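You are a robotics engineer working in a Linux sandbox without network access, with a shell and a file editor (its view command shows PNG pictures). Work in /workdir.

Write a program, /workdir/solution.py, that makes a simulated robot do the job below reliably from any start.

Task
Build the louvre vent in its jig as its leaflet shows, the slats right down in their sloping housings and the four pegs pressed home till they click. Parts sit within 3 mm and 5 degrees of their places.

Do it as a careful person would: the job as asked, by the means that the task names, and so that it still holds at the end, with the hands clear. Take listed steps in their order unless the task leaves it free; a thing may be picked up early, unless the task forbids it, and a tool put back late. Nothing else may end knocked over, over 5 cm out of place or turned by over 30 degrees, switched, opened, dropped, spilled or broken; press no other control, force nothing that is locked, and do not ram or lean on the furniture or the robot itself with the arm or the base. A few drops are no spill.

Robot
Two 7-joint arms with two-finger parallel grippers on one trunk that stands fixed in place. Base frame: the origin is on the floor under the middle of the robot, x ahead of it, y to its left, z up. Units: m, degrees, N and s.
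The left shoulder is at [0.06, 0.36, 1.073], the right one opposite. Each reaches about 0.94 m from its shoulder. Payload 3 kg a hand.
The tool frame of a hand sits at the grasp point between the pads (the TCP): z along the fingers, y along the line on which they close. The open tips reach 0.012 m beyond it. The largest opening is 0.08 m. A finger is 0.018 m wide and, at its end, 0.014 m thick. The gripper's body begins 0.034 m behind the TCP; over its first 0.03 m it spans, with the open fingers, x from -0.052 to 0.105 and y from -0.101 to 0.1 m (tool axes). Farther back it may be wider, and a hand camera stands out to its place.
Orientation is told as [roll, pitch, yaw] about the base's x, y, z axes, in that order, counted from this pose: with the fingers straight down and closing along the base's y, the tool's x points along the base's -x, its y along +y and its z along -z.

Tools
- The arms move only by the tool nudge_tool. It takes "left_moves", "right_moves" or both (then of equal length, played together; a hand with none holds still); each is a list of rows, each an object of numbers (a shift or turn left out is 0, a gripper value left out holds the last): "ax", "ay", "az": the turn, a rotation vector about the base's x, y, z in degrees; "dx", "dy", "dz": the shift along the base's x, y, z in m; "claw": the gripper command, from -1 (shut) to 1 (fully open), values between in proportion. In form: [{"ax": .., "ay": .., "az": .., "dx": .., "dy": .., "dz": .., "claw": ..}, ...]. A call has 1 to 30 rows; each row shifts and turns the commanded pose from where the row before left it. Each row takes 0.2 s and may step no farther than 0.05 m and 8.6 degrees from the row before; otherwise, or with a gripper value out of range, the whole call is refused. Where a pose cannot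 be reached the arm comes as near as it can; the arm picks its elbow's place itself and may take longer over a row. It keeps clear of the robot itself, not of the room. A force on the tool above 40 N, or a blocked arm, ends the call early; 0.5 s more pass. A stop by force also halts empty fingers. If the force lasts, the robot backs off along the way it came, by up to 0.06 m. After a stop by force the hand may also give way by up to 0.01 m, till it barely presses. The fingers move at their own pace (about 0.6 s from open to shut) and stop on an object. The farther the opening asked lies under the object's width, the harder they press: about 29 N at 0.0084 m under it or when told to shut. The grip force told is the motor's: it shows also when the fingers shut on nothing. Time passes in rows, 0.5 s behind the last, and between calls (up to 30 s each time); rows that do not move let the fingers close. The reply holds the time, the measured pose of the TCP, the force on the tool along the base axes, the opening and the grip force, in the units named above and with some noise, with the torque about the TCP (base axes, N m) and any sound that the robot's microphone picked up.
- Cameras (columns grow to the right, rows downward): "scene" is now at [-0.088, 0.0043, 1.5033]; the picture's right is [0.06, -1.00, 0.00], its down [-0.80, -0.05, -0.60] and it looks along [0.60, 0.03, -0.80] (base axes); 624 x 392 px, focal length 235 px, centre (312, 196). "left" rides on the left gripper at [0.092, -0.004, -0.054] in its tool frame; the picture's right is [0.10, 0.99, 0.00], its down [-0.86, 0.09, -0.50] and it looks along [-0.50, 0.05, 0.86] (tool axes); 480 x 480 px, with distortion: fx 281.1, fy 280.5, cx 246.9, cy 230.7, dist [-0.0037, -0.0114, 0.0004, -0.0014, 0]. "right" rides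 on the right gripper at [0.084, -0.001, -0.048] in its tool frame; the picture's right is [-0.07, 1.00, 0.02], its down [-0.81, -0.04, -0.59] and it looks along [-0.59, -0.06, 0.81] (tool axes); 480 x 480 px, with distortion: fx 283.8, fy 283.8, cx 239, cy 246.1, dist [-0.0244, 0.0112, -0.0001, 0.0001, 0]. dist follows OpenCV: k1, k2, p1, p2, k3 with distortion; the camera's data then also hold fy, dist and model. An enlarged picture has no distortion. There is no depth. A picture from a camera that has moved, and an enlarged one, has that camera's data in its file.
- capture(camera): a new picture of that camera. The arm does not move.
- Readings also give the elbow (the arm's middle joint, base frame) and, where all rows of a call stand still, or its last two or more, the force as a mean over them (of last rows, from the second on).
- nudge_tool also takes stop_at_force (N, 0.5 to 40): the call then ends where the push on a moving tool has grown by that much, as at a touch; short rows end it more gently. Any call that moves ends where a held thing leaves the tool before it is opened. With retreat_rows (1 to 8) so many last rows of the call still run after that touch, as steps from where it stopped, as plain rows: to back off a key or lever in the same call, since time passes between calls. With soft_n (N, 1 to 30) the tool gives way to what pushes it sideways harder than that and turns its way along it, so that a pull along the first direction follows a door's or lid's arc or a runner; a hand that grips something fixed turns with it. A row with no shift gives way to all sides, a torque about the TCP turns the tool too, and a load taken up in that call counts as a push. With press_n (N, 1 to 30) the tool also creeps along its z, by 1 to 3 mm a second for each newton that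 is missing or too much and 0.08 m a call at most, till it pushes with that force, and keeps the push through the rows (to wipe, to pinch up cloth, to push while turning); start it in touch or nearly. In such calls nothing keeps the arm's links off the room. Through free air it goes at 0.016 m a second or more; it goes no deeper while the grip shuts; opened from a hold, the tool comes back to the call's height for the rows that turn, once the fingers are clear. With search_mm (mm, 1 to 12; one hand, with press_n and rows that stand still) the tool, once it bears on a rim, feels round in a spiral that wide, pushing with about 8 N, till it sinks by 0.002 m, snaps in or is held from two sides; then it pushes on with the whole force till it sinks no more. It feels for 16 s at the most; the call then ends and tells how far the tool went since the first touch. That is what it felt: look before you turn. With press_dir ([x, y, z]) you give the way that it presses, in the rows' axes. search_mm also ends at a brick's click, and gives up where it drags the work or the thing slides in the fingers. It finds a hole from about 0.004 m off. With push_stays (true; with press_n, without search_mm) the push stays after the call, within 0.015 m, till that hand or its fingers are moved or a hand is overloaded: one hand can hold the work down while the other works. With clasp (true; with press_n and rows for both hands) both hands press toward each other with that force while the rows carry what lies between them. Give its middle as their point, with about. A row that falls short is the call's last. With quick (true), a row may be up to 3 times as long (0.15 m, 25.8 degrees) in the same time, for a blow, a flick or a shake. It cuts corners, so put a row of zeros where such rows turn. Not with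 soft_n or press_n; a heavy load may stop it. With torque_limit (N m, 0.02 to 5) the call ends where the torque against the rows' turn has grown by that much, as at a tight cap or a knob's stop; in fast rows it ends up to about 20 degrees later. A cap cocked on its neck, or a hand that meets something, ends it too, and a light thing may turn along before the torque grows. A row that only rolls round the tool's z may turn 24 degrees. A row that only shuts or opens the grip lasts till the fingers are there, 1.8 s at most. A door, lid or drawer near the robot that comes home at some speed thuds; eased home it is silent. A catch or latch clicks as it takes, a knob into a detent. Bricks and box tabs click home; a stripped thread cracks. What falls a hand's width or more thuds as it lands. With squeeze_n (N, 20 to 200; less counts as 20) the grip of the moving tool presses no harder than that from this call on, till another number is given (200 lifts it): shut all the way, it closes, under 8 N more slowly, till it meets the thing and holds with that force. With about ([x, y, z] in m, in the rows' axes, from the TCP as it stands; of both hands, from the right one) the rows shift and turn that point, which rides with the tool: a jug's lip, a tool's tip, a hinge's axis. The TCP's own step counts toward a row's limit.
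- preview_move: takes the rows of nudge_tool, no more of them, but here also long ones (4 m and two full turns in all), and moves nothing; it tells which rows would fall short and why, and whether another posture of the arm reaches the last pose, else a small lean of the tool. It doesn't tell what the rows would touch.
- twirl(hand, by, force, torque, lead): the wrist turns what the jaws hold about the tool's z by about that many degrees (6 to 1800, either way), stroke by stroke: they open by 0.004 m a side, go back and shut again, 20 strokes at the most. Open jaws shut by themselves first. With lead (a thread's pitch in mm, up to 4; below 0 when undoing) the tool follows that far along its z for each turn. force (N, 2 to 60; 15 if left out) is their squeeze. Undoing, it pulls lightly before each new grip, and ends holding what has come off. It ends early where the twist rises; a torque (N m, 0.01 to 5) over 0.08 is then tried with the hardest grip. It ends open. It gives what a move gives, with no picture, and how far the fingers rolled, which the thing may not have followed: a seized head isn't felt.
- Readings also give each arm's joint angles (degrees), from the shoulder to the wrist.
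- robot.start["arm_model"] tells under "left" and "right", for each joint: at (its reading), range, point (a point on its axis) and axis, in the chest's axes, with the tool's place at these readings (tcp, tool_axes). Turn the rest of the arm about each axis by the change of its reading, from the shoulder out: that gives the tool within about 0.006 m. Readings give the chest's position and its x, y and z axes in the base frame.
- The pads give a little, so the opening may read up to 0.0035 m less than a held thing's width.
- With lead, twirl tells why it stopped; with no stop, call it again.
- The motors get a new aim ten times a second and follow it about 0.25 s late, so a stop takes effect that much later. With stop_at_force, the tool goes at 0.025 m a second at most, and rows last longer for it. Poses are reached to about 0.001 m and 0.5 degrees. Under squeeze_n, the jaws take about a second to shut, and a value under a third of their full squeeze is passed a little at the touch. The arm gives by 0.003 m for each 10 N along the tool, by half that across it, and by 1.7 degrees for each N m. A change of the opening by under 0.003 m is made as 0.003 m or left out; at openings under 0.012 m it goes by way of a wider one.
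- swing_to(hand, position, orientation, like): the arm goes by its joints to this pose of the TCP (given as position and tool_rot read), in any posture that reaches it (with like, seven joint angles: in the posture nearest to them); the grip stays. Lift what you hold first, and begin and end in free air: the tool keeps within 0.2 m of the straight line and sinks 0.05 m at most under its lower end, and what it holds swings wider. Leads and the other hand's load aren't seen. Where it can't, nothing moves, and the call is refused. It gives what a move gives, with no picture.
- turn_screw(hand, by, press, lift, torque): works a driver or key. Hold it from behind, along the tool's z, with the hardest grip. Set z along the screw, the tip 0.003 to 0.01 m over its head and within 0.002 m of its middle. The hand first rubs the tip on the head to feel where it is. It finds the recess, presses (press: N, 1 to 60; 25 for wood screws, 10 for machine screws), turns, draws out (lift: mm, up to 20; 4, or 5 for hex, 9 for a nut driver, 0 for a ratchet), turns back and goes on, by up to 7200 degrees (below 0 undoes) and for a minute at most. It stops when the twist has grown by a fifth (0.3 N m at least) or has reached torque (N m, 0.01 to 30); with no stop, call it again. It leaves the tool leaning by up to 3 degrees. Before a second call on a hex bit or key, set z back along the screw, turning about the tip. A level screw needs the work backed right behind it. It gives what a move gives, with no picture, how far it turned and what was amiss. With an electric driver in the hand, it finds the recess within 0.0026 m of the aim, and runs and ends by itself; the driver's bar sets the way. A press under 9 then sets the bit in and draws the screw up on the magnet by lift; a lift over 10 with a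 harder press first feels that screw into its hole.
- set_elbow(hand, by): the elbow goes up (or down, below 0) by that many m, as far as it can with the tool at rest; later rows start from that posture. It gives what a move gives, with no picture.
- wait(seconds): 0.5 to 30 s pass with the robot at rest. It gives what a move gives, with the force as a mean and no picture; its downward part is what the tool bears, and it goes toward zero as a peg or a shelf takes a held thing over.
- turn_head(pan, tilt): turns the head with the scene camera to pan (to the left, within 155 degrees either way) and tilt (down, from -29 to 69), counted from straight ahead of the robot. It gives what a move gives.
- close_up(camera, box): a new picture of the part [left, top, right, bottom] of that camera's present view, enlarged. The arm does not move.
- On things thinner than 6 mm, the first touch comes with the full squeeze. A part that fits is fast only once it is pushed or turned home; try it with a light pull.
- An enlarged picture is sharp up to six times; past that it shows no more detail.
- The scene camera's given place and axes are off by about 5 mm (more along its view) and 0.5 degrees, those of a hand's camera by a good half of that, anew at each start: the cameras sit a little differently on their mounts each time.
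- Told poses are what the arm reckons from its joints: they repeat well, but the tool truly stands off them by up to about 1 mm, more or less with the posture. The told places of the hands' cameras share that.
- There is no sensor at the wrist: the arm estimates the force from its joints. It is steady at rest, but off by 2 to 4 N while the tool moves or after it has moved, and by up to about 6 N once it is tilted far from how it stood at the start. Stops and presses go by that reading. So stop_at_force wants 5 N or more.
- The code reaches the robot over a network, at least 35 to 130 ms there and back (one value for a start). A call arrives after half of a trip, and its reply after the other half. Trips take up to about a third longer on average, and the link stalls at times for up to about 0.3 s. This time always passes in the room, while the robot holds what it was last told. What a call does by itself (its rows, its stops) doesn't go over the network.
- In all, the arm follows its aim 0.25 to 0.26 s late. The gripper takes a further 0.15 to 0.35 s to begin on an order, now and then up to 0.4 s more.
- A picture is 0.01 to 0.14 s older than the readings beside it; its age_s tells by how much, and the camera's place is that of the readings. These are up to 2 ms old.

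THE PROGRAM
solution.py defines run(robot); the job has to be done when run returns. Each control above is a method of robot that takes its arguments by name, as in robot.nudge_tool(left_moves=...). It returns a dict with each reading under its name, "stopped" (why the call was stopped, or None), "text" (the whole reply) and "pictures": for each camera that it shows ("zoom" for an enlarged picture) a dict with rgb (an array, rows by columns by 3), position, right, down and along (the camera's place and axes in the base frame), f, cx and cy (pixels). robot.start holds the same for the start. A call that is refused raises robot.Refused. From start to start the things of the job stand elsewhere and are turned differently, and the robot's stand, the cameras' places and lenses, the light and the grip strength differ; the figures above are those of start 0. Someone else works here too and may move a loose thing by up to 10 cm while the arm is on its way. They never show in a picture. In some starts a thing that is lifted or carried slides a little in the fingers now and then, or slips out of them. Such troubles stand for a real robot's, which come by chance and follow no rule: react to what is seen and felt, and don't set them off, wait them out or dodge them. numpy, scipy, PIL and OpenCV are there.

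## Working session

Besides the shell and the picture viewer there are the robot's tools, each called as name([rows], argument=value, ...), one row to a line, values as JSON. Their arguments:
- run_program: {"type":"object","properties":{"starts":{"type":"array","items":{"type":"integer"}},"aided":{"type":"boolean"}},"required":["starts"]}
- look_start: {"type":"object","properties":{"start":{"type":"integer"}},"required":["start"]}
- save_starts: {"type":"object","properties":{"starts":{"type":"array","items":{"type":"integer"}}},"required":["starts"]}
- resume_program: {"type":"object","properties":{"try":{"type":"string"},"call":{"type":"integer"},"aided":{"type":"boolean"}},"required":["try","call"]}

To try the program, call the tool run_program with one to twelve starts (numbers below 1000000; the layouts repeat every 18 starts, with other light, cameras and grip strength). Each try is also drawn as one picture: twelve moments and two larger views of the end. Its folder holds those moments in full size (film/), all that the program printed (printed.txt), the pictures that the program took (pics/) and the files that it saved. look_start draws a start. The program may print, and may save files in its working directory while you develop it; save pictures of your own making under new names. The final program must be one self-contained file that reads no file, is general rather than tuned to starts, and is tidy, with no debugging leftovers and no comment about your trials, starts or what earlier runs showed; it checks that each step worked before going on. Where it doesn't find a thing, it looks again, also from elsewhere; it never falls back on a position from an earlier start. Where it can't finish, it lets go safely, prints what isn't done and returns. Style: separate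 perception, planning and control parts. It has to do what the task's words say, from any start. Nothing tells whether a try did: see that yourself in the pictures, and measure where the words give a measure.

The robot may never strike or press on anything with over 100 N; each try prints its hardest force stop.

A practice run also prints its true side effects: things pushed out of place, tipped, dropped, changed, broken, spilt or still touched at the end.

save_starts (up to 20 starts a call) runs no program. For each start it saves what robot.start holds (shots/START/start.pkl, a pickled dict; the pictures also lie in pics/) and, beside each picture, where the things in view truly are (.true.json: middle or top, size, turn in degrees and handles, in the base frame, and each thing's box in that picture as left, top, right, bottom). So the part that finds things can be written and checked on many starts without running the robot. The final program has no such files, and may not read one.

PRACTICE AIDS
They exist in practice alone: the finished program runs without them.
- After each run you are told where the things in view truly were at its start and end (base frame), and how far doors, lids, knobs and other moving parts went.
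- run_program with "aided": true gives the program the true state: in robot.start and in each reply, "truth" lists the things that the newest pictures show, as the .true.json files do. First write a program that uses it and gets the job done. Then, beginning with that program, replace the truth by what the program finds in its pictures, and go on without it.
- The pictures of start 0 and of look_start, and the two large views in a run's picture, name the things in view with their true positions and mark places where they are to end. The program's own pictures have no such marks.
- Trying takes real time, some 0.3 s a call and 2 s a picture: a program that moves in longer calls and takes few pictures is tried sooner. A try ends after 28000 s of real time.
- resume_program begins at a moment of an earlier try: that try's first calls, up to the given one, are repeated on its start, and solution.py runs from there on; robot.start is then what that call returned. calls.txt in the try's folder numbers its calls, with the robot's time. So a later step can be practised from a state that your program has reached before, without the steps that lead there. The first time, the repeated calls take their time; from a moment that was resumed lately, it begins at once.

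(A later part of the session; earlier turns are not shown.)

```bash
cd /workdir && wc -l dev/src/*.py && cat dev/src/g_job.py
```

```text
   184 dev/src/a_geometry.py
   217 dev/src/b_shapes.py
   290 dev/src/c_perception.py
   318 dev/src/c_scene.py
    79 dev/src/d_kinematics.py
   695 dev/src/e_planning.py
   153 dev/src/f_control.py
   488 dev/src/g_job.py
  2424 total
# ======================================================================================================
# The job
# ======================================================================================================

# How far a held part may have slid along and down the fingers (mm) and swivelled between them (degrees)
STEADY = 0.1, 0.1, 0.1
CARRIED = STEADY, (1, 3, 0.1), (12, 5, 8)
LEVELLED = (0.4, 0.5, 0.15), (3, 0.5, 0.15)
CAUGHT = STEADY, (0.3, 0.3, 16)

# The way into a seat: mm before its mouth, toward its open side and lengthwise, and degrees cocked. A slat goes in
# one end first, and is laid against the housing's end and lower wall before it passes the overhanging upper lip.
PLAIN_ENTRY = (2, 1.1, 0, 0), (-3, 1.1, 0, 0), (-6, 0, 0, 0), (-14, 0, 0, 0)
SLAT_ENTRY = ((5, 1.7, -1.8, 2.5), (-1.3, 1.7, -1.8, 2.5), (-1.3, 1.7, 1.2, 2.5), (-4.3, 1.7, 1.2, 0),
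              (-4.3, -1.2, 0, 0), (-11, -1.2, 0, 0), (-14, -0.2, 0, 0))
SLAT_ROUNDING = 0.7 * MM    # its rounded edges make a slat's nearer end look shorter than it is


class Builder:
    """Works through the leaflet's steps, checking each part before it goes on to the next."""

    def __init__(self, robot):
        self.rig = Rig(robot)
        self.arms = self.rig.arms
        self.bench = self.planner = None
        self.move = self.held = None        # the move under way, and its part's pose in the tool frame

    # ---- finding the work

    def get_ready(self):
        rise = [{'dz': 0.02}] * 11
        self.rig.call('nudge_tool', left_moves=rise, right_moves=rise)
        self.bench = self.find_bench()
        self.planner = Planner(self.bench, self.arms)
        for arm in self.arms:
            arm.parking = arm.joints
        for arm in self.arms:
            arm.parking = self.planner.parking(arm)
            self.travel(arm, arm.parking)
        middle = self.bench.jig.pose[:3, 3]
        first, second = sorted(self.arms, key=lambda arm: np.linalg.norm(arm.kinematics.shoulder - middle))
        self.bench.set_jig(*self.calibrate(first, np.r_[doubt(15, 15, 20, 0.01, 2), 0.04]))
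        self.calibrate(second, np.r_[doubt(0.7, 0.7, 0.7, 0.01, 0.1), 0.001])
        self.survey()

    def find_bench(self):
        """Finds the jig with the head camera, roughly: the bench's height is left to the hands' cameras."""
        for height in (0.72, 0.68, 0.76):
            region = Boxes.spanning(((0.3, -0.55, height), (1.0, 0.55, height))).corners()
            found = []
            for pose in find_jig(self.rig.look(region, 450), height):
                view = self.rig.look(jig_shape(1.15).solid.moved(pose).corners(), 1000)
                found += [locate(view, jig_shape(scale), pose, doubt(6, 6, 0.1, 0.001, 2))
                          for scale in np.arange(0.9, 1.11, 0.015)]
                best = max(found, key=lambda seen: seen.score)
                if best.score > 0.6:
                    bench = Bench(best.pose, best.shape.unit / MM)
                    bench.find_leaflet(view)
                    return bench
        raise Setback('the jig is nowhere to be seen')

    def calibrate(self, arm, doubts):
        """Looks at the jig from several sides to learn how the hand's camera sits. Returns the jig's pose and scale."""
        jig, postures, views = self.bench.jig, [], []
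        for reach, around, pitches in ((0.19, 0, (0, 8)), (0.36, 90, (-25, -10, 20)), (0.18, 180, (0, 8, 20)),
                                       (0.36, 180, (35, 25)), (0.22, 270, (30, 20)), (0.27, 0, (-28, -20))):
            cost, joints = self.planner.viewpoint(arm, apply(jig.pose, (0, -0.02, 0.012)), reach,
                                                  range(around - 30, around + 31, 15), pitches)
            postures += [joints] if np.isfinite(cost) else []
        for joints in sorted(postures, key=lambda joints: joints[6]):
            with suppress(Setback):
                self.bring(arm, joints)
                views.append(arm.look(jig.solid.grown(0.015).corners()))
        if len(views) < 2:
            return jig.pose, self.bench.scale
        pose, scale, mount, score = calibrate(views, jig.pose, self.bench.scale, doubts, doubt(3, 3, 8, 0.35, 0.35))
        if score < 0.5:
            raise Setback(f"the {arm.side} hand's camera doesn't make out the jig")
        arm.mount = mount
        return pose, scale

    def survey(self, tipped=False):
        """Takes stock of the bench with the head camera."""
        for arm in self.arms:
            self.park(arm)
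        bench = self.bench
        area = Boxes.spanning(((-0.32, -0.24, 0), (0.42, 0.2, 0.05))).moved(bench.jig.pose)
        view = self.rig.look(area.corners(), 1250)
        if not bench.loose and not bench.placed():
            *_, mount, score = calibrate([view], bench.jig.pose, bench.scale, np.full(7, 1e-5), doubt(5, 5, 14, 0.5, 0.5))
            self.rig.head_mount, view.pose = mount, view.told @ mount
        bench.find_leaflet(view)
        bench.take_in(view, tipped=tipped)
        bench.map_clutter(view, anew=True)

    def look_over(self, target):
        """Takes stock of the bench round a point, from above, with the hand that gets there more easily."""
        options = [(*self.planner.viewpoint(arm, target, 0.25), arm) for arm in self.arms]
        cost, joints, arm = min(options, key=lambda option: option[0])
        if np.isfinite(cost):
            arm.open(WIDE)
            self.bring(arm, joints)
            view = arm.look()
            self.bench.take_in(view, arm.fingers(), tipped=True)
            self.bench.map_clutter(view, arm.fingers())

    def find_again(self, thing, target):
        """Looks for a loose part that has come to lie somewhere near a point, and then all over the bench."""
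        self.bench.loose.remove(thing)
        self.look_over(target)
        self.look_closer([seat for seat in self.bench.open_seats() if seat.shape is thing.shape])

    def look_closer(self, seats):
        """Searches the bench with the hands' cameras, till no part for these seats is missing."""
        for x, y in ((0.21, -0.12), (0.22, 0.01), (0.05, -0.15), (0, 0), (-0.18, -0.12), (-0.2, 0.05)):
            if any(self.bench.missing()[seat.shape] for seat in seats):
                self.look_over(apply(self.bench.jig.pose, (x, y, 0)))

    # ---- getting about

    def travel(self, arm, joints):
        load = arm.hand() + (self.move.thing.shape.solid.moved(self.held) if self.move and self.move.arm is arm else Boxes())
        for stop in self.planner.route(arm, joints, load):
            arm.swing(arm.joints, stop)

    def park(self, arm):
        if arm.at_work:
            self.travel(arm, arm.parking)
            arm.at_work = False

    def bring(self, arm, joints, way_out=Z):
        self.park(self.planner.other(arm))
        arm.at_work, arm.way_out = True, way_out
        self.travel(arm, joints)

    # ---- handling parts

    def come_over(self, move):
        """Looks at the part from just above it and, if need be, from elsewhere. Returns the tool pose to come down to."""
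        arm, thing, bench = move.arm, move.thing, self.bench

        def found_from(joints):
            self.bring(arm, joints, thing.way)
            arm.open(WIDE)
            seen = bench.check(arm.look(thing.solid.grown(0.025).corners()), thing, arm.fingers(), 6)
            thing.pose = seen.pose if seen.score > 0.6 else thing.pose
            return seen.score > 0.6

        if not found_from(move.over_part):
            cost, elsewhere = self.planner.viewpoint(arm, thing.pose[:3, 3], 0.2, without=[thing])
            if not (np.isfinite(cost) and found_from(elsewhere)):
                bench.forget(thing)
                raise Setback(f'the {thing.shape.name} is not where it was seen')
            self.bring(arm, move.over_part, thing.way)
        return thing.pose @ move.grip.approach.pose

    def come_down(self, move, goal):
        arm, way = move.arm, move.thing.way
        arm.move(shift(way * (HOVER - 0.01)) @ goal)
        arrived = arm.move(shift(way * 0.022) @ goal, guard=7) and arm.move(goal, speed=0.02, guard=6)
        if not arrived and distance(arm.pose, goal) > 2.5 * MM:
            arm.misses.append(goal)
            raise Setback(f'the fingers met something on their way to the {move.thing.shape.name}')

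    def sweep(self, move):
        """Slides a part along the bench with the shut fingertips, and looks where it has come to lie."""
        arm, goal = move.arm, self.come_over(move)
        arm.shut()
        self.come_down(move, goal)
        arm.move(*shifted(goal, move.track + Z * (arm.pose - goal)[2, 3]), speed=0.015, guard=10)
        arm.misses.append(goal)
        arm.move_by(Z * HOVER)
        self.find_again(move.thing, move.landing.pose[:3, 3])

    def take(self, move):
        """Grips a part and lifts it."""
        arm, thing, grip, bench = move.arm, move.thing, move.grip, self.bench
        goal = self.come_over(move)
        opening = self.planner.opening_for(arm, goal, grip.approach.width, thing.way, bench.obstacles([thing]))
        arm.open(opening)
        self.come_down(move, goal)
        arm.shut()
        if not arm.holds(grip):
            arm.open(opening)
            arm.misses.append(goal)
            raise Setback(f'the fingers did not get the {thing.shape.name}')
        self.move, self.held = move, grip.centred(inverse(arm.pose) @ thing.pose)
        bench.loose.remove(thing)
        if not arm.move_by(thing.way * HOVER, guard=32) or not arm.holds(grip):
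            raise Setback(f'the {thing.shape.name} did not come up freely')

    def follow_part(self, slacks, lead=0.15):
        """Checks how the part sits in the fingers: (view, whether it was made out).

        Each slack allows it more play than the one before, and counts only if it then fits better by `lead`.
        """
        arm, shape = self.move.arm, self.move.thing.shape
        view = arm.look(shape.solid.grown(0.045).moved(arm.pose @ self.held).corners() if shape.name == 'peg' else None)
        if not arm.holds(self.move.grip):
            raise Setback(f'the {shape.name} has left the fingers')
        pads, cover = arm.pose @ shift(Z * TIP / 3) @ turn(X, 90), arm.fingers() + self.bench.cover()
        guess, bar, made_out = arm.pose @ self.held, 0.55, False
        if shape.name == 'peg' and abs(unit(view.eye - guess[:3, 3]) @ guess[:3, 2]) > 0.9:
            return view, False
        for along, down, swivel in slacks:
            seen = locate(view, shape, guess, doubt(along, down, 0.2, 0.2, swivel), cover, pads, 1.2 * MM)
            LOGS.append(round(seen.score * 100))
            if seen.score > bar:
                self.held, made_out = inverse(arm.pose) @ seen.pose, True
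                bar = seen.score + lead
            bar = max(bar, 0.6)
        return view, made_out

    def sight(self, slacks, lead=0.15):
        """Measures the held part and its seat. Returns how the seat has shifted for this arm."""
        arm, seat = self.move.arm, self.move.landing.seat
        view, made_out = self.follow_part(slacks, lead)
        if not made_out and seat.shape.name != 'peg':
            raise Setback(f"the {seat.shape.name} can't be made out in the fingers")
        cover = arm.fingers() + seat.shape.solid.grown(MM).moved(arm.pose @ self.held)
        return self.bench.anchor(view, cover) @ self.bench.play_of(seat, view, cover)

    def tool_for(self, drift, travel, aside=0.0, lengthwise=0.0, cock=0.0):
        """The tool pose that holds the part so far before the end of its way."""
        landing = self.move.landing
        offset = landing.way * (travel - landing.rise)
        if aside:
            offset += self.bench.jig.pose[:3, :3] @ landing.seat.open_side * aside
        if self.move.thing.shape.name == 'slat':
            lengthwise -= np.sign(self.held[0, 0]) * SLAT_ROUNDING
        return drift @ shift(offset) @ landing.pose @ shift(X * lengthwise) @ turn(Y, cock) @ inverse(self.held)

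    def let_go(self):
        arm, thing, landing = self.move.arm, self.move.thing, self.move.landing
        thing.pose = shift(-landing.way * landing.rise) @ landing.pose
        width = max(self.move.grip.width, arm.gap + MM)
        arm.open(self.planner.opening_for(arm, arm.pose, width, landing.way, self.bench.obstacles()))
        self.move = self.held = None
        if landing.seat:
            landing.seat.thing = thing
        else:
            self.bench.loose.append(thing)
        if landing.exit is not None:
            arm.move_by(landing.exit, speed=0.025)
        arm.move_by(landing.way * (landing.hover - landing.rise))

    def put_down(self):
        """Sets the held part on a free spot of the bench."""
        arm = self.move.arm
        self.bring(arm, self.move.over_landing)
        self.follow_part(CARRIED)
        arm.move(self.tool_for(np.eye(4), HOVER - 0.01), guard=7)
        if arm.move(self.tool_for(np.eye(4), 8 * MM), guard=7):
            arm.move(self.tool_for(np.eye(4), -1.5 * MM), speed=0.008, guard=5)
        self.let_go()

    def rake(self):
        """Pushes a peg along the bench with the tip of the held one, which is then put back."""
        move, arm, landing = self.move, self.move.arm, self.move.landing
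        self.bring(arm, move.over_landing)
        self.follow_part(CARRIED)
        cover = arm.fingers() + move.thing.shape.solid.moved(arm.pose @ self.held)
        seen = self.bench.check(arm.look(landing.raked.solid.grown(0.025).corners()), landing.raked, cover, 3)
        drift = shift((seen.pose - landing.raked.pose)[:3, 3] * (1, 1, 0) * (seen.score > 0.6))
        arm.move(self.tool_for(drift, HOVER - 0.01))
        arm.move(self.tool_for(drift, 0), guard=7)
        if distance(arm.pose, self.tool_for(drift, 0)) < 3 * MM:
            arm.move(shift(landing.stroke) @ self.tool_for(drift, 0), speed=0.015, guard=9)
        arm.misses.append(self.tool_for(drift, 0))
        arm.move_by(Z * HOVER)
        move.landing, move.over_landing = Landing(move.thing.pose, Z), move.over_part
        self.put_down()
        self.find_again(landing.raked, landing.raked.pose[:3, 3] + landing.stroke)

    def level(self, drift):
        """Rests the held slat on both stiles, next to its housings: that squares it in the fingers."""
        arm, landing = self.move.arm, self.move.landing
        depth, aside = landing.seat.depth, -3.3 * MM
        arm.move(self.tool_for(drift, depth + 14 * MM, aside), guard=8)
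        if arm.move(self.tool_for(drift, depth - 10 * MM, aside), speed=0.008, guard=10.01):
            raise Setback('the slat did not come to rest on the stiles')
        resting = self.tool_for(drift, depth, aside) @ self.held
        lengthwise = (inverse(resting) @ arm.pose @ self.held)[0, 3]
        self.held = self.move.grip.centred(inverse(arm.pose) @ resting @ shift(X * lengthwise))
        arm.move_by(landing.way * 7 * MM)

    def lag(self, drift, travel):
        """How far the held part's worst corner is from where it should be, so far before the end of its way."""
        seat, wanted = self.move.landing.seat, self.tool_for(drift, travel) @ self.held
        return max(seat.misfit(seat.pose @ inverse(wanted) @ self.move.arm.pose @ self.held))

    def carry(self):
        """Brings the held part before its seat, by another way if it has slid far. Returns the seat's shift."""
        move = self.move
        self.bring(move.arm, move.over_landing, move.landing.way)
        drift = self.sight(CARRIED)
        slid = self.held @ move.grip.pose
        if distance(slid, np.eye(4)) > 8 * MM or angle(slid, np.eye(4)) > 7:
            onward = self.planner.move_on(move, self.held, move.landing.seat)
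            if not onward:
                raise Setback(f'the {move.thing.shape.name} sits badly in the fingers')
            move.grip, move.landing, move.over_landing = onward.grip, onward.landing, onward.over_landing
            self.bring(move.arm, move.over_landing, move.landing.way)
            drift = self.sight(CARRIED)
        return drift

    def enter(self, drift, dodge):
        """Eases the held part through its seat's mouth, at first off the mark by `dodge`. Returns how far it is to go."""
        landing, seat, poses = self.move.landing, self.move.landing.seat, []
        for out, aside, lengthwise, cock in SLAT_ENTRY if seat.shape.name == 'slat' else PLAIN_ENTRY:
            travel = max(seat.depth + out * MM, landing.rise)
            poses.append(shift(dodge * np.clip((out + 9) / 6, 0, 1))
                         @ self.tool_for(drift, travel, aside * MM, lengthwise * MM, cock))
        self.move.arm.move(poses[0], speed=0.012, guard=8)
        self.move.arm.move(*poses[1:], speed=0.008, guard=12 if seat.shape.name == 'slat' else 8)
        return travel

    def insert(self):
        """Brings the held part into its seat, and lets go once it is seen to have gone in."""
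        drift = self.carry()
        arm, landing, seat = self.move.arm, self.move.landing, self.move.landing.seat
        mouth, sideways = seat.depth + 4 * MM, (self.bench.jig.pose @ seat.pose)[:3, :2]
        for dodge in ((0, 0), (0, 0), (1, 0), (-1, 0), (0, 1), (0, -1)):
            arm.move(self.tool_for(drift, mouth + 10 * MM, MM), guard=8)
            if seat.shape.name == 'slat':
                self.level(drift)
            arm.move(self.tool_for(drift, mouth, MM), guard=8)
            drift = self.sight(LEVELLED if seat.shape.name == 'slat' else CARRIED)
            entered = self.enter(drift, sideways @ dodge * (2 * MM if seat.shape.name == 'peg' else MM))
            drift = self.sight(CAUGHT, 0.08)
            if self.lag(drift, entered) < min(4 * MM, seat.depth - entered - 0.8 * MM):
                arm.move(self.tool_for(drift, landing.rise), speed=0.015, guard=8)
                if seat.shape.name == 'slat':
                    self.follow_part(CAUGHT)
                if self.lag(drift, landing.rise) < max(4 * MM, (entered - landing.rise) / 2):
                    return self.let_go()
            arm.move_by(landing.way * ((self.tool_for(drift, mouth + 10 * MM) - arm.pose)[:3, 3] @ landing.way), guard=15)
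        raise Setback(f'the {seat.name} does not go in')

    def inspect(self, arm, seat):
        """Looks at a part in its seat. Returns how far it stands out (None if it isn't made out) and the seat's shift."""
        bench, thing = self.bench, seat.thing
        arm.open(WIDE)
        view = arm.look(thing.solid.grown(0.045).corners())
        drift = bench.anchor(view, arm.fingers() + thing.solid, [thing])
        seen = bench.in_seat(seat, view, arm.fingers())
        if seen.score < bench.FAINT:
            return None, drift
        thing.pose = seen.pose
        return seat.misfit(inverse(bench.jig.pose) @ seen.pose)[0], drift

    def push(self, arm, seat, home, out):
        """Sets the shut fingertips on a part and pushes. Returns how far short of `home` they stopped."""
        way, is_peg, clicks = arm.way_out, seat.shape.name == 'peg', self.rig.clicks
        top = way * (min(seat.depth, PRESS_HOVER - 6 * MM) if out is None else out)
        if is_peg and out:
            top = (seat.thing.pose - self.bench.jig.pose @ seat.pose)[:3] @ (0, 0, seat.shape.half[2], 1)
        arm.shut()
        if arm.move(shift(top + way * 5 * MM) @ home, guard=7):
            arm.move(shift(way * max(top @ way - 6 * MM, 0)) @ home, shift(-way * 2 * MM) @ home, speed=0.012, guard=6.01)
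        for force in (18, 30, 30, 30) if is_peg else (12, 12, 18):
            arm.press(force, 1.6 if is_peg else 1.0)
            felt = (arm.pose - home)[:3, 3] @ way
            LOG('  pressed', felt * 1000, arm.reading('wrist_force'), self.rig.clicks - clicks) if is_peg else 0
            if self.rig.clicks > clicks or felt < (-3 if is_peg else 1) * MM:
                break
        if not arm.move(shift(way * PRESS_HOVER) @ home):
            raise Setback(f'the hand did not come away from the {seat.name}')
        return felt

    def press_home(self, seat):
        """Presses a part to the end of its seat, and checks by touch, sight and sound that it is there."""
        arm, home, before = self.planner.pressing(seat)
        self.bring(arm, before, self.bench.jig.pose[:3, :3] @ seat.way)
        out, drift = self.inspect(arm, seat)
        clicks = self.rig.clicks
        felt = self.push(arm, seat, drift @ home, out)
        out, _ = self.inspect(arm, seat)
        clicked, seat.presses = self.rig.clicks > clicks, seat.presses + 1
        confirmed = (clicked or seat.shape.name != 'peg') if out is None else out < 3.5 * MM
        seat.done = confirmed and -3 * MM < felt < (2.5 if clicked else 1.5) * MM
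        LOG(seat.name, 'felt', round(felt * 1000, 1), 'seen', out and round(out * 1000, 1))
        if seat.done:
            return
        if out is None or felt < -3 * MM:
            seat.thing = None
            raise Setback(f'the {seat.name} is not found in its seat')
        if seat.presses % 2 == 0 and min(felt, out) > 4 * MM:
            self.bench.loose.append(seat.thing)
            seat.thing = None
        raise Setback(f'the {seat.name} still stands {max(felt, out) / MM:.1f} mm proud')

    # ---- the steps

    def choose(self, seats):
        """The next move. Failing one, it looks more closely, and at last allows the clutter less room."""
        bench, move = self.bench, self.planner.next_move(seats)
        if not move:
            for thing in bench.parts_for(seats):
                self.look_over(thing.pose[:3, 3])
            self.look_closer(seats)
        for lower in (0, 6 * MM, 6 * MM) if not move else ():
            bench.clutter = bench.clutter.moved(shift(-Z * lower))
            if move := self.planner.next_move(seats):
                break
        if not move:
            bench.loose = [thing for thing in bench.loose if thing not in bench.parts_for(seats)]
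            raise Setback(f'there is no way to bring a part to the {seats[0].name}', weight=3)
        return move

    def advance(self, seats):
        """Does the next thing that brings one of these seats nearer to done."""
        begun = [seat for seat in seats if seat.thing]
        if begun:
            return self.press_home(begun[0])
        move = self.choose(seats)
        if move.track is not None:
            return self.sweep(move)
        self.take(move)
        if move.landing.seat:
            return self.insert()
        if move.landing.raked:
            return self.rake()
        self.put_down()
        if move.landing.exit is not None or (move.thing.shape.name == 'peg' and not move.grip.firm):
            self.find_again(move.thing, move.landing.pose[:3, 3])

    def free_hands(self):
        """Backs the hands out of the work and puts down what is still held: on a free spot, or where it came from."""
        for arm in self.arms:
            short = self.bench.jig.pose[2, 3] + 0.115 - arm.pose[2, 3]
            if arm.at_work and short > 0:
                arm.move_by(arm.way_out * short / arm.way_out[2], guard=15)
        move = self.move
        if move and move.arm.gap > 3 * MM:
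            back = Move(0, move.arm, move.thing, move.grip, Landing(move.thing.pose, Z), move.over_part, move.over_part)
            move.grip.width = move.arm.gap + MM
            self.move = self.planner.move_on(move, self.held) or back
            self.put_down()
        self.move = self.held = None

    def take_stock(self, step, upset):
        """Makes sure of the parts for a step; after a setback, with the hands cleared and from the whole bench anew."""
        if upset:
            self.free_hands()
        if upset or step is self.bench.steps[-1]:
            self.survey(tipped=upset)
        self.look_closer(step)

    def work_through(self, step):
        patience, upset, known = 8.0 + 3 * len(step), False, False
        for arm in self.arms:
            arm.handicap = 0.0
        while seats := [seat for seat in step if not seat.done]:
            patience -= 0.25
            if patience < 0:
                raise Setback(f'the {seats[0].name} could not be fitted')
            try:
                if not known:
                    self.take_stock(step, upset)
                known = True
                self.advance(seats)
            except Setback as setback:
                patience, upset, known = patience - setback.weight, True, False
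                print(f'Setback: {setback}.')
                LOG('#%d SETBACK' % _S['n'], setback)

    def build(self):
        self.get_ready()
        for step in self.bench.steps:
            self.work_through(step)

    def wind_up(self):
        if self.planner:
            self.free_hands()
            for arm in self.arms:
                self.park(arm)


def run(robot):
    builder = Builder(robot)
    for stage in (builder.build, builder.wind_up):
        try:
            stage()
        except Setback as setback:
            print(f'Stopped: {setback}.')
    undone = [seat.name for seat in builder.bench.seats if not seat.done] if builder.bench else ['the whole vent']
    print(f"Not done: {', '.join(undone)}." if undone else 'The louvre vent is built.')
```

```bash
cd /workdir && cat dev/src/c_scene.py dev/src/f_control.py
```

```text
@dataclass(eq=False)
class Thing:
    shape: Shape
    pose: np.ndarray

    @property
    def solid(self):
        return self.shape.solid.moved(self.pose)

    @property
    def fallen(self):
        return self.shape.name != 'peg' and bool(self.pose[2, 2] < 0.7)

    @property
    def across(self):
        """The short axis that lies most nearly level."""
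        return int((np.abs(self.pose[2, :3]) + (self.shape.half == self.shape.half.max())).argmin())

    @property
    def way(self):
        """Whence fingers can slide down its sides: from straight above, unless it leans."""
        sides = self.pose[:3, self.across] * (self.shape.name != 'peg')
        return unit(Z - sides * sides[2])


@dataclass(eq=False)
class Seat:
    """A part's place in the jig's frame. It comes in against `way`, and meets its mates `depth` before the end."""
    name: str
    shape: Shape
    pose: np.ndarray
    way: np.ndarray
    depth: float
    open_side: np.ndarray
    mates: tuple = ()
    thing: Thing = None
    presses: int = 0
    done: bool = False

    def twins(self):
        """The poses of the part that are as good as one another, as turns in its own frame."""
        if self.shape.name == 'peg':
            return [turn(Z, degrees) for degrees in range(0, 360, 30)]
        return [turn(Z, degrees) for degrees in range(0, 360, self.shape.period)]

    def misfit(self, pose):
        """How far a part at this pose stands out of the seat, and how far beside it: its worst corner, a peg's tip."""
        off = inverse(self.pose) @ pose
        if self.shape.name == 'peg':
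            corners = [-Z * self.shape.half]
        else:
            corners = Boxes(np.eye(4), self.shape.half).corners()[0]
            off = min((off @ twin for twin in self.twins()), key=lambda p: angle(p, np.eye(4)))
        moves = (apply(off, corners) - corners) @ self.pose[:3, :3].T
        out = moves @ self.way
        return float(np.abs(out).max()), float(np.linalg.norm(moves - np.outer(out, self.way), axis=1).max())


def vent_seats(scale):
    """The seats, in the leaflet's steps: stiles, slats, rails, pegs."""
    u = scale * MM
    slat, rail, peg = slat_shape(scale), rail_shape(scale), peg_shape(scale)
    slope = turn(X, SLOPE)
    sides, ends = (('left', -1), ('right', 1)), (('back', 1), ('front', -1))

    def at(x, y, z):
        return shift(np.array((x, y, BOARD + z)) * u)

    stiles = [Seat(f'{side} stile', stile_shape(f'{side} stile', scale, -x), at(x * STILE_X, 0, 20), Z, 10 * u, X * x)
              for side, x in sides]
    slats = [Seat(f'slat {k + 1}', slat, at(0, k * HOUSING_PITCH - 49.5, 23) @ slope, slope[:3, 2], 44 * u,
                  slope[:3, 1], stiles) for k in (3, 2, 1, 0)]
    rails = [Seat(f'{end} rail', rail, at(0, y * RAIL_Y, 20), Z, 20 * u, Y * y, stiles) for end, y in ends]
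    pegs = [Seat(f'{end} {side} peg', peg, at(x * STILE_X, y * RAIL_Y, 29), Z, 36 * u, X * 0, [under])
            for (end, y), under in zip(ends, rails) for side, x in sides[::-1]]
    return [stiles, *([seat] for seat in slats), rails, pegs]


class Bench:
    """What is known of the bench: the jig, its seats, the loose parts and whatever else is in the way."""

    SURE, LIKELY, FAINT = 0.8, 0.68, 0.5

    def __init__(self, jig, scale):
        self.holders, self.loose, self.mistaken = [], [], []
        self.leaflet, self.clutter, self.relief = None, Boxes(), np.nan
        self.set_jig(jig, scale)

    def set_jig(self, pose, scale):
        self.jig, self.scale = Thing(jig_shape(scale), pose), scale
        self.steps = vent_seats(scale)
        self.seats = sum(self.steps, [])
        self.holder_shapes = Counter([block_shape(scale), rack_shape(scale)])

    def holding(self, name):
        return [holder for holder in self.holders if holder.shape.name == name]

    def parts_for(self, seats):
        return [thing for thing in self.loose if any(thing.shape is seat.shape for seat in seats)]

    def bears(self, shape, poses, margin=0.01):
        """For each pose, whether a part there is well within the bench's top."""
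        local = inverse(self.jig.pose) @ poses
        corners = shape.solid.grown(margin).corners().reshape(-1, 3) @ local[:, :3, :3].transpose(0, 2, 1)
        return BENCH.distance_to((corners + local[:, None, :3, 3]) * (1, 1, 0)).max(1) < MM

    def forget(self, thing):
        """Drops a loose part that has proved a false find; what misleads twice isn't believed again."""
        self.loose.remove(thing)
        self.mistaken.append(thing)

    def placed(self):
        return [seat.thing for seat in self.seats if seat.thing]

    def open_seats(self):
        """What is left to do of the first step that isn't done."""
        return next(filter(None, ([seat for seat in step if not seat.done] for step in self.steps)), [])

    def things(self, without=()):
        return [t for t in (self.jig, self.leaflet, *self.holders, *self.loose, *self.placed()) if t not in without]

    def solids(self, without=()):
        return sum((thing.solid for thing in self.things(without)), Boxes())

    def cover(self, without=()):
        return sum((thing.shape.core.moved(thing.pose) for thing in self.things(without)), Boxes())

    def tall(self):
        return BENCH_BACK.moved(self.jig.pose) + TRUNK + self.leaflet.solid

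    def obstacles(self, without=()):
        return self.solids(without) + self.clutter + self.tall()

    def grid(self, step, far=0.38):
        """Points on the bench within the arms' range, in the jig's frame."""
        return np.stack(np.meshgrid(np.arange(-0.32, far, step), np.arange(-0.23, 0.24, step), 0.0), -1)[:, :, 0]

    def missing(self):
        """How many things of each shape haven't been found."""
        wanted = Counter(seat.shape for seat in self.seats if not seat.thing) + self.holder_shapes
        return wanted - Counter(thing.shape for thing in self.loose + self.holders)

    def green_limit(self, view):
        """The greenness that tells the bench's top from wood in this picture."""
        return np.nanpercentile(view.sample(view.greenness, apply(self.jig.pose, self.grid(0.01))), 85) - 0.09

    def find_leaflet(self, view):
        """Fits the leaflet; if it isn't made out, a long one is taken to stand right behind the jig."""
        guess = self.jig.pose @ shift(Y * (self.jig.shape.half[1] + 6 * MM))
        seen = max((locate(view, leaflet_shape(half), guess, doubt(22, 7, 0.5, 0.4, 1.5), about=guess)
                    for half in range(188, 228, 3)), key=lambda s: s.score)
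        if seen.score < 0.55:
            seen = Sighting(leaflet_shape(235), guess @ shift(-6 * MM * Y))
        self.leaflet = Thing(seen.shape, seen.pose)

    def check(self, view, thing, hand=Boxes(), slack=4):
        """Looks for a loose thing where it was: as it usually rests, unless it clearly fits better otherwise."""
        shape, cover, turned = thing.shape, self.cover([thing]) + hand, slack * 0.04 / thing.shape.half.max()
        propped = locate(view, shape, thing.pose, doubt(slack, slack, slack / 2, slack / 2, turned), cover)
        drops = [(self.jig.pose @ rest - thing.pose)[2, 3] for rest in shape.rests]
        if np.abs(drops).min() > 2.5 * MM:
            return propped
        if any(shape.solid.gaps(thing.pose, rack.solid)[0] > 0.01 for rack in self.holding('rack')):
            drops = drops[-1:]
        usual, *others = (locate(view, shape, shift(Z * drop) @ thing.pose, doubt(slack, slack, 0.5, 0.3, turned), cover)
                          for drop in drops)
        resting = best_of([usual] + [seen for seen in others if seen.score > usual.score + 0.03])
        return propped if propped.score > resting.score + 0.08 else resting

    def in_seat(self, seat, view, hand):
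        """Looks for a part in its seat: at any depth and, the farther it stands out, also cocked or leaning."""
        shape, home, cover = seat.shape, self.jig.pose @ seat.pose, hand + self.cover([seat.thing])
        up, found = shift(Z * shape.half[2]), []
        for out in np.arange(0, seat.depth + MM, 2 * MM):
            foot = home @ shift(Z * out) @ inverse(up)
            shown = shown_edges(view, shape, foot @ up, cover)
            poses = np.array([foot @ turn(X, lean) @ turn(Y, cock) @ up
                              for lean in (range(-12, 13, 3) if out > 7 * MM else [0])
                              for cock in np.arange(-9, 10, 1.5) if np.radians(abs(cock)) * shape.half[0] <= out])
            if len(shown):
                likeliest = poses[rough_scores(view, shape, shown, poses, 2 * MM).argmax()]
                found += [locate(view, shape, guess, doubt(0.6, 0.6 + out / MM / 20, 1, 2, 0.5), cover, foot)
                          for guess in (foot @ up, likeliest)]

        def merit(seen):
            proud, beside = seat.misfit(inverse(self.jig.pose) @ seen.pose)
            return seen.score - 0.1 * proud / seat.depth - (beside > (3 if shape.name in ('peg', 'slat') else 11) * MM)

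        return max([Sighting(shape, home)] + found, key=merit)

    def take_in(self, view, hand=Boxes(), tipped=False):
        """Forgets loose parts that are gone from their places, and searches the view for all that are missing."""
        for thing in list(self.loose):
            seen = self.check(view, thing, hand)
            if seen.score > self.LIKELY:
                thing.pose = seen.pose
            elif seen.score < self.FAINT and len(seen.shown) > 20 and view.pixel_size(thing.pose[:3, 3]) < 1.2 * MM:
                self.loose.remove(thing)
        for seat in self.open_seats():
            if not seat.thing and self.missing()[seat.shape]:
                seen = self.in_seat(seat, view, hand)
                seat.thing = Thing(seen.shape, seen.pose) if seen.score > self.SURE else None
        shapes = [shape for shape in self.missing() if not (tipped and shape.name == 'rack')]
        for thing in self.things() if shapes else ():
            self.explain(view, thing, hand)
        for small in (False, True):
            self.accept([seen for shape in shapes if (shape.name == 'peg') == small
                         for seen in self.candidates(view, shape, hand, tipped and shape.name != 'block')], view, hand)

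    def explain(self, view, thing, hand):
        shown = shown_edges(view, thing.shape, thing.pose, self.cover([thing]) + hand)
        ends = thing.shape.points[shown, None] + thing.shape.directions[shown, None] * [[-4 * MM], [4 * MM]]
        view.explain(apply(thing.pose, ends))

    def candidates(self, view, shape, hand, tipped):
        """Sightings of a shape as it usually stands or, if it may be `tipped`, lying anyhow and on anything."""
        step, count = {'peg': (3 * MM, 24), 'slat': (4 * MM, 20)}.get(shape.name, (5 * MM, 10))
        cover, solids, green, found = self.cover() + hand, self.solids(), self.green_limit(view), []
        spots = apply(self.jig.pose, self.grid(step, 0.30 if tipped else 0.33).reshape(-1, 3))
        for rest in shape.rests[:1] + (shape.odd_rests + shape.leans) * tipped:
            for height in (0, 0.014, 0.046) if tipped else [0]:
                middles = spots + rest[:3, 3] + Z * height
                middles = middles[view.sample(view.greenness, middles) < green]
                middles = middles[~cover.hide(middles, view.eye)]
                if height:
                    middles = middles[solids.distance_to(middles - rest[:3, 3]) < min(shape.half.max(), 0.03)]
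                found += search(view, shape, rest, middles - rest[:3, 3], step, green, count if not found else 8,
                                doubt(3, 3, 0.7, 0.3, 3), cover)
        found = [seen for seen in found if shape.solid.gaps(seen.pose, solids)[0] > -0.012]
        if tipped and found:
            for i in distinct(np.array([s.pose for s in found]), np.array([s.score for s in found]), 8, 0.015, 180):
                found += locate_propped(view, found[i], cover, solids, BENCH.moved(self.jig.pose))
        for block in self.holding('block') if shape.name == 'peg' else ():
            holes = [block.pose @ shift((X * x + Z * 8) * shape.unit) for x in BLOCK_HOLES]
            found += [locate(view, shape, hole, doubt(1, 1, 1.5, 1, 1), cover) for hole in holes]
        return found

    def is_plausible(self, seen):
        """Whether one more of its kind is wanted, and it has room and something to rest on where it was seen."""
        if seen.score < self.FAINT or not self.missing()[seen.shape]:
            return False
        misled = sum(wrong.shape is seen.shape and distance(seen.pose, wrong.pose) < 0.015 for wrong in self.mistaken)
        holders = self.holding('block') if seen.shape.name == 'peg' and seen.pose[2, 2] > 0.9 else ()
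        gap = seen.shape.solid.gaps(seen.pose, self.solids(holders))[0]
        lift = seen.shape.solid.moved(inverse(self.jig.pose) @ seen.pose).bottom()
        stands = lift < 7 * MM and np.abs(seen.pose[2, :3]).max() > 0.98
        return misled < 2 and gap > -3.5 * MM and (stands or gap < 9 * MM)

    def accept(self, sightings, view, hand):
        """Takes the best sightings for things. Each is weighed anew against those before it, which may hide it."""
        for enough in (self.SURE, self.LIKELY):
            sightings = sorted(sightings, key=lambda seen: -seen.score)
            for i, seen in enumerate(sightings):
                if self.is_plausible(seen):
                    sightings[i] = seen = self.check(view, Thing(seen.shape, seen.pose), hand, 1)
                in_sight = len(seen.shown) / (1 + seen.shape.facing(apply(inverse(seen.pose), view.eye)).sum())
                if seen.score > enough + 0.35 * max(0, 0.65 - in_sight) and self.is_plausible(seen):
                    thing = Thing(seen.shape, seen.pose)
                    (self.holders if seen.shape in self.holder_shapes else self.loose).append(thing)
                    self.explain(view, thing, hand)

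    def map_clutter(self, view, hand=Boxes(), anew=False):
        """Boxes round whatever else stands beyond the jig (the slats' rack, another kit). Each view pares them down."""
        step = 6 * MM
        cells = self.grid(step, 0.46)
        (x, y, _), points, green = cells.transpose(2, 0, 1), apply(self.jig.pose, cells), self.green_limit(view)
        known = sum((t.solid.grown((12 if t.shape.name == 'block' else 3) * MM) for t in self.things()), hand)
        ground = view.sample(view.greenness, points)
        ground[known.hide(points.reshape(-1, 3) + Z * MM, view.eye).reshape(x.shape)] = np.nan
        filled = binary_opening((ground < green) & (x > 0.11) & (y < 0.12), np.ones((2, 2)))
        ceiling = np.where(x < 0.31, 0.018, np.where(x < 0.38, 0.042, 0.056))
        heights = ground * 0
        for level in np.arange(0.004, 0.05, 0.008):
            heights[filled & ~(view.sample(view.greenness, points + Z * level) > green)] = level + 0.012
        self.relief = np.fmin(np.minimum(heights, ceiling), np.nan if anew else self.relief)
        spans = []
        for row, levels in zip(cells.transpose(1, 0, 2), np.nan_to_num(self.relief).T):
            for height, run in itertools.groupby(zip(levels, row), key=lambda cell: cell[0]):
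                run = [cell for _, cell in run]
                if height:
                    spans.append((run[0] - (X + Y) * step / 2, run[-1] + (X + Y) * step / 2 + Z * height))
        self.clutter = Boxes.spanning(*spans).moved(self.jig.pose) if spans else Boxes()

    def anchor(self, view, cover, without=()):
        """Sets a hand camera's view right by the jig and the parts in it. Returns where the arm takes the room to be."""
        home = inverse(self.jig.pose)
        members = [self.jig] + [thing for thing in self.placed() if thing not in without]
        whole = joined_shape([(thing.shape, home @ thing.pose) for thing in members])
        seen = locate(view, whole, self.jig.pose, doubt(1.2, 1.2, 1.0, 0.15, 0.15),
                      cover + self.cover([*members, *without]), about=shift(view.eye))
        if seen.score < 0.35:
            return np.eye(4)
        drift = seen.pose @ home
        view.pose = inverse(drift) @ view.pose
        return drift

    def play_of(self, seat, view, cover):
        """Measures the seat's mates again, and returns the shift that their play gives the seat."""
        shifts = []
        for mate in seat.mates:
            seen = locate(view, mate.shape, mate.thing.pose, doubt(0.4, 0.4, 0.2, 0.1, 0.2),
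                          cover + self.cover([mate.thing]))
            if seen.score > 0.5:
                mate.thing.pose = seen.pose
            shifts.append((mate.thing.pose - self.jig.pose @ mate.pose)[:3, 3])
        return shift(np.mean(shifts, 0) * (1, 1, 0)) if shifts else np.eye(4)


def find_jig(view, height):
    """Likely poses of the jig on a bench of about this height, best first."""
    spots = np.stack(np.meshgrid(np.arange(0.3, 0.9, 0.01), np.arange(-0.6, 0.6, 0.01), height), -1).reshape(-1, 3)
    green = np.nanpercentile(view.sample(view.greenness, spots), 93) - 0.12
    found = [seen for scale in (0.97, 1.03)
             for seen in search(view, jig_shape(scale), np.eye(4), spots, 0.01, green, 5, doubt(6, 6, 0.1, 0.001, 3))]
    poses = np.reshape([seen.pose @ turn(Z, 180 * (seen.pose[0, 0] < 0)) for seen in found], (-1, 4, 4))
    return poses[distinct(poses, np.array([seen.score for seen in found]), 3, 0.03, 180)]


# ======================================================================================================
# Control
# ======================================================================================================

class Setback(Exception):
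    """Something went otherwise than planned. The greater its weight, the less a new try promises."""

    def __init__(self, message, weight=1):
        super().__init__(message)
        self.weight = weight


class Rig:
    """The link to the robot, its newest readings and its head camera."""

    def __init__(self, robot):
        self.robot, self.readings = robot, dict(robot.start)
        self.arms = [Arm(self, side) for side in ('left', 'right')]
        self.head_mount, self.clicks = np.eye(4), 0

    def call(self, control, **arguments):
        try:
            reply = getattr(self.robot, control)(**arguments)
        except self.robot.Refused as refusal:
            raise Setback(f'{control} was refused: {refusal}') from refusal
        self.readings.update(reply)
        self.clicks += any(sound in reply['text'] for sound in ('click', 'snap'))
        return reply

    def enlarged(self, camera, corner, size):
        box = [int(v) for v in (*corner, *np.add(np.asarray(corner, int), size))]
        return self.call('close_up', camera=camera, box=box)['pictures']['zoom']

    def look(self, points, sharpness):
        """A view of the points from the head, joined from tiles of about this focal length."""
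        whole = View(self.robot.start['pictures']['scene'], self.head_mount)
        pixels = np.clip(whole.project(np.reshape(points, (-1, 3))), 0, whole.size)
        tile = (whole.size * min(1.0, whole.f / sharpness)).astype(int)
        counts = np.ceil(np.ptp(pixels, axis=0) / (tile - 2)).astype(int)
        first = (pixels.min(0) + pixels.max(0) - counts * (tile - 2)) / 2
        corners = [np.clip(first + index * (tile - 2), 0, whole.size - tile) for index in np.ndindex(*counts)]
        return View.joined([self.enlarged('scene', corner, tile) for corner in corners], self.head_mount)


class Arm:
    """One arm with its gripper and its camera."""

    ROW = 0.2

    def __init__(self, rig, side):
        self.rig, self.side = rig, side
        start = rig.readings
        chest = frame(np.transpose(start['chest axes']), start['chest position'])
        self.kinematics = Kinematics(start['arm_model'][side], chest)
        self.lens = View(start['pictures'][side])
        self.bracket, self.mount = inverse(self.pose) @ self.lens.told, np.eye(4)
        self.parking, self.at_work, self.way_out = self.joints, False, Z
        self.handicap = 0.0     # grows where this arm gets stuck, so that the other one is tried
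        self.misses = []        # tool poses that haven't got it a part, and aren't worth a second try

    def reading(self, name):
        return np.array(self.rig.readings[f'{self.side}_{name}'], float)

    @property
    def pose(self):
        axes = Rotation.from_euler('xyz', self.reading('tool_rot'), degrees=True).as_matrix()
        return frame(axes * (-1, 1, -1), self.reading('position'))

    @property
    def camera(self):
        """The camera's pose in the tool frame."""
        return self.bracket @ self.mount

    @property
    def joints(self):
        return self.reading('joint angles')

    @property
    def gap(self):
        return float(self.reading('finger_gap'))

    def hand(self, opening=None):
        return hand_boxes(self.gap if opening is None else opening, self.camera)

    def fingers(self):
        """The boxes of the hand that stand in its camera's view."""
        return self.hand()[5:-1].grown(MM).moved(self.pose)

    def can_guide(self, shape, grip):
        """Whether the grip will do for seating the part. Of a slat, the camera has to see the nearer end."""
        if shape.name != 'slat' or not grip.firm:
            return grip.firm
        self.lens.pose = grip.pose @ self.camera
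        end = shape.half * (np.sign(grip.pose[0, 0]), 0, 1)
        return abs(grip.pose[0, 3]) < 0.55 * shape.half[0] and self.lens.contains(self.lens.project(end), 22)

    def rows(self, rows, **options):
        return self.rig.call('nudge_tool', **{f'{self.side}_moves': rows}, **options)

    def move(self, *goals, speed=0.06, guard=None):
        """Goes straight from pose to pose. Returns False if a touch of `guard` newtons or anything else stopped it."""
        rows = []
        for start, end in zip((self.pose, *goals), goals):
            count = int(max(distance(start, end) / (speed * self.ROW), angle(start, end) / 4)) + 1
            step = np.r_[end[:3, 3] - start[:3, 3], np.degrees(rotation_between(start, end))] / count
            rows += [dict(zip(('dx', 'dy', 'dz', 'ax', 'ay', 'az'), step.tolist()))] * count
        options = {'stop_at_force': guard} if guard else {}
        return not any(self.rows(rows[i:i + 30], **options)['stopped'] for i in range(0, len(rows), 30))

    def move_by(self, vector, **options):
        return self.move(shift(vector) @ self.pose, **options)

    def swing(self, start, end):
        """Goes by the joints from one posture to another; a stretch that is refused is split, at last done in rows."""
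        poses = self.kinematics.forward(np.linspace(start, end, 4))[0]
        turned = Rotation.from_matrix(poses[-1, :3, :3] * (-1, 1, -1)).as_euler('xyz', degrees=True)
        try:
            arrived = not self.rig.call('swing_to', hand=self.side, position=poses[-1, :3, 3].tolist(),
                                        orientation=turned.tolist(), like=end.tolist())['stopped']
        except Setback:
            if np.abs(end - start).max() > 25:
                self.swing(start, (start + end) / 2)
                return self.swing((start + end) / 2, end)
            arrived = self.move(*poses[1:])
        if not arrived:
            raise Setback(f"the {self.side} arm was stopped on its way: {self.rig.readings['stopped']}")

    def open(self, opening):
        if abs(opening - self.gap) > MM:
            self.rows([{'claw': float(np.clip(opening / 0.04 - 1, -1, 1))}])

    def shut(self):
        self.rows([{'claw': -1.0}, {}])

    def holds(self, grip):
        return grip.width - 4.5 * MM < self.gap < grip.approach.width + 2.5 * MM if grip.firm else self.gap > 3 * MM

    def press(self, force, seconds):
        """Pushes along the fingers."""
        self.rows([{}] * round(seconds / self.ROW), press_n=force)

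    def look(self, points=None):
        """A view from the hand, once it has come to rest, enlarged to the points if any are given."""
        self.rig.call('wait', seconds=0.6)
        corner, size = np.zeros(2), self.lens.size.min()
        if points is not None:
            self.lens.pose = self.pose @ self.camera
            pixels = np.clip(self.lens.project(np.reshape(points, (-1, 3))), 0, size)
            side = int(np.clip(np.ptp(pixels, axis=0).max(), size / 3, size))
            corner, size = np.clip((pixels.min(0) + pixels.max(0) - side) / 2, 0, size - side), side
        return View(self.rig.enlarged(self.side, corner, size), self.mount)
```

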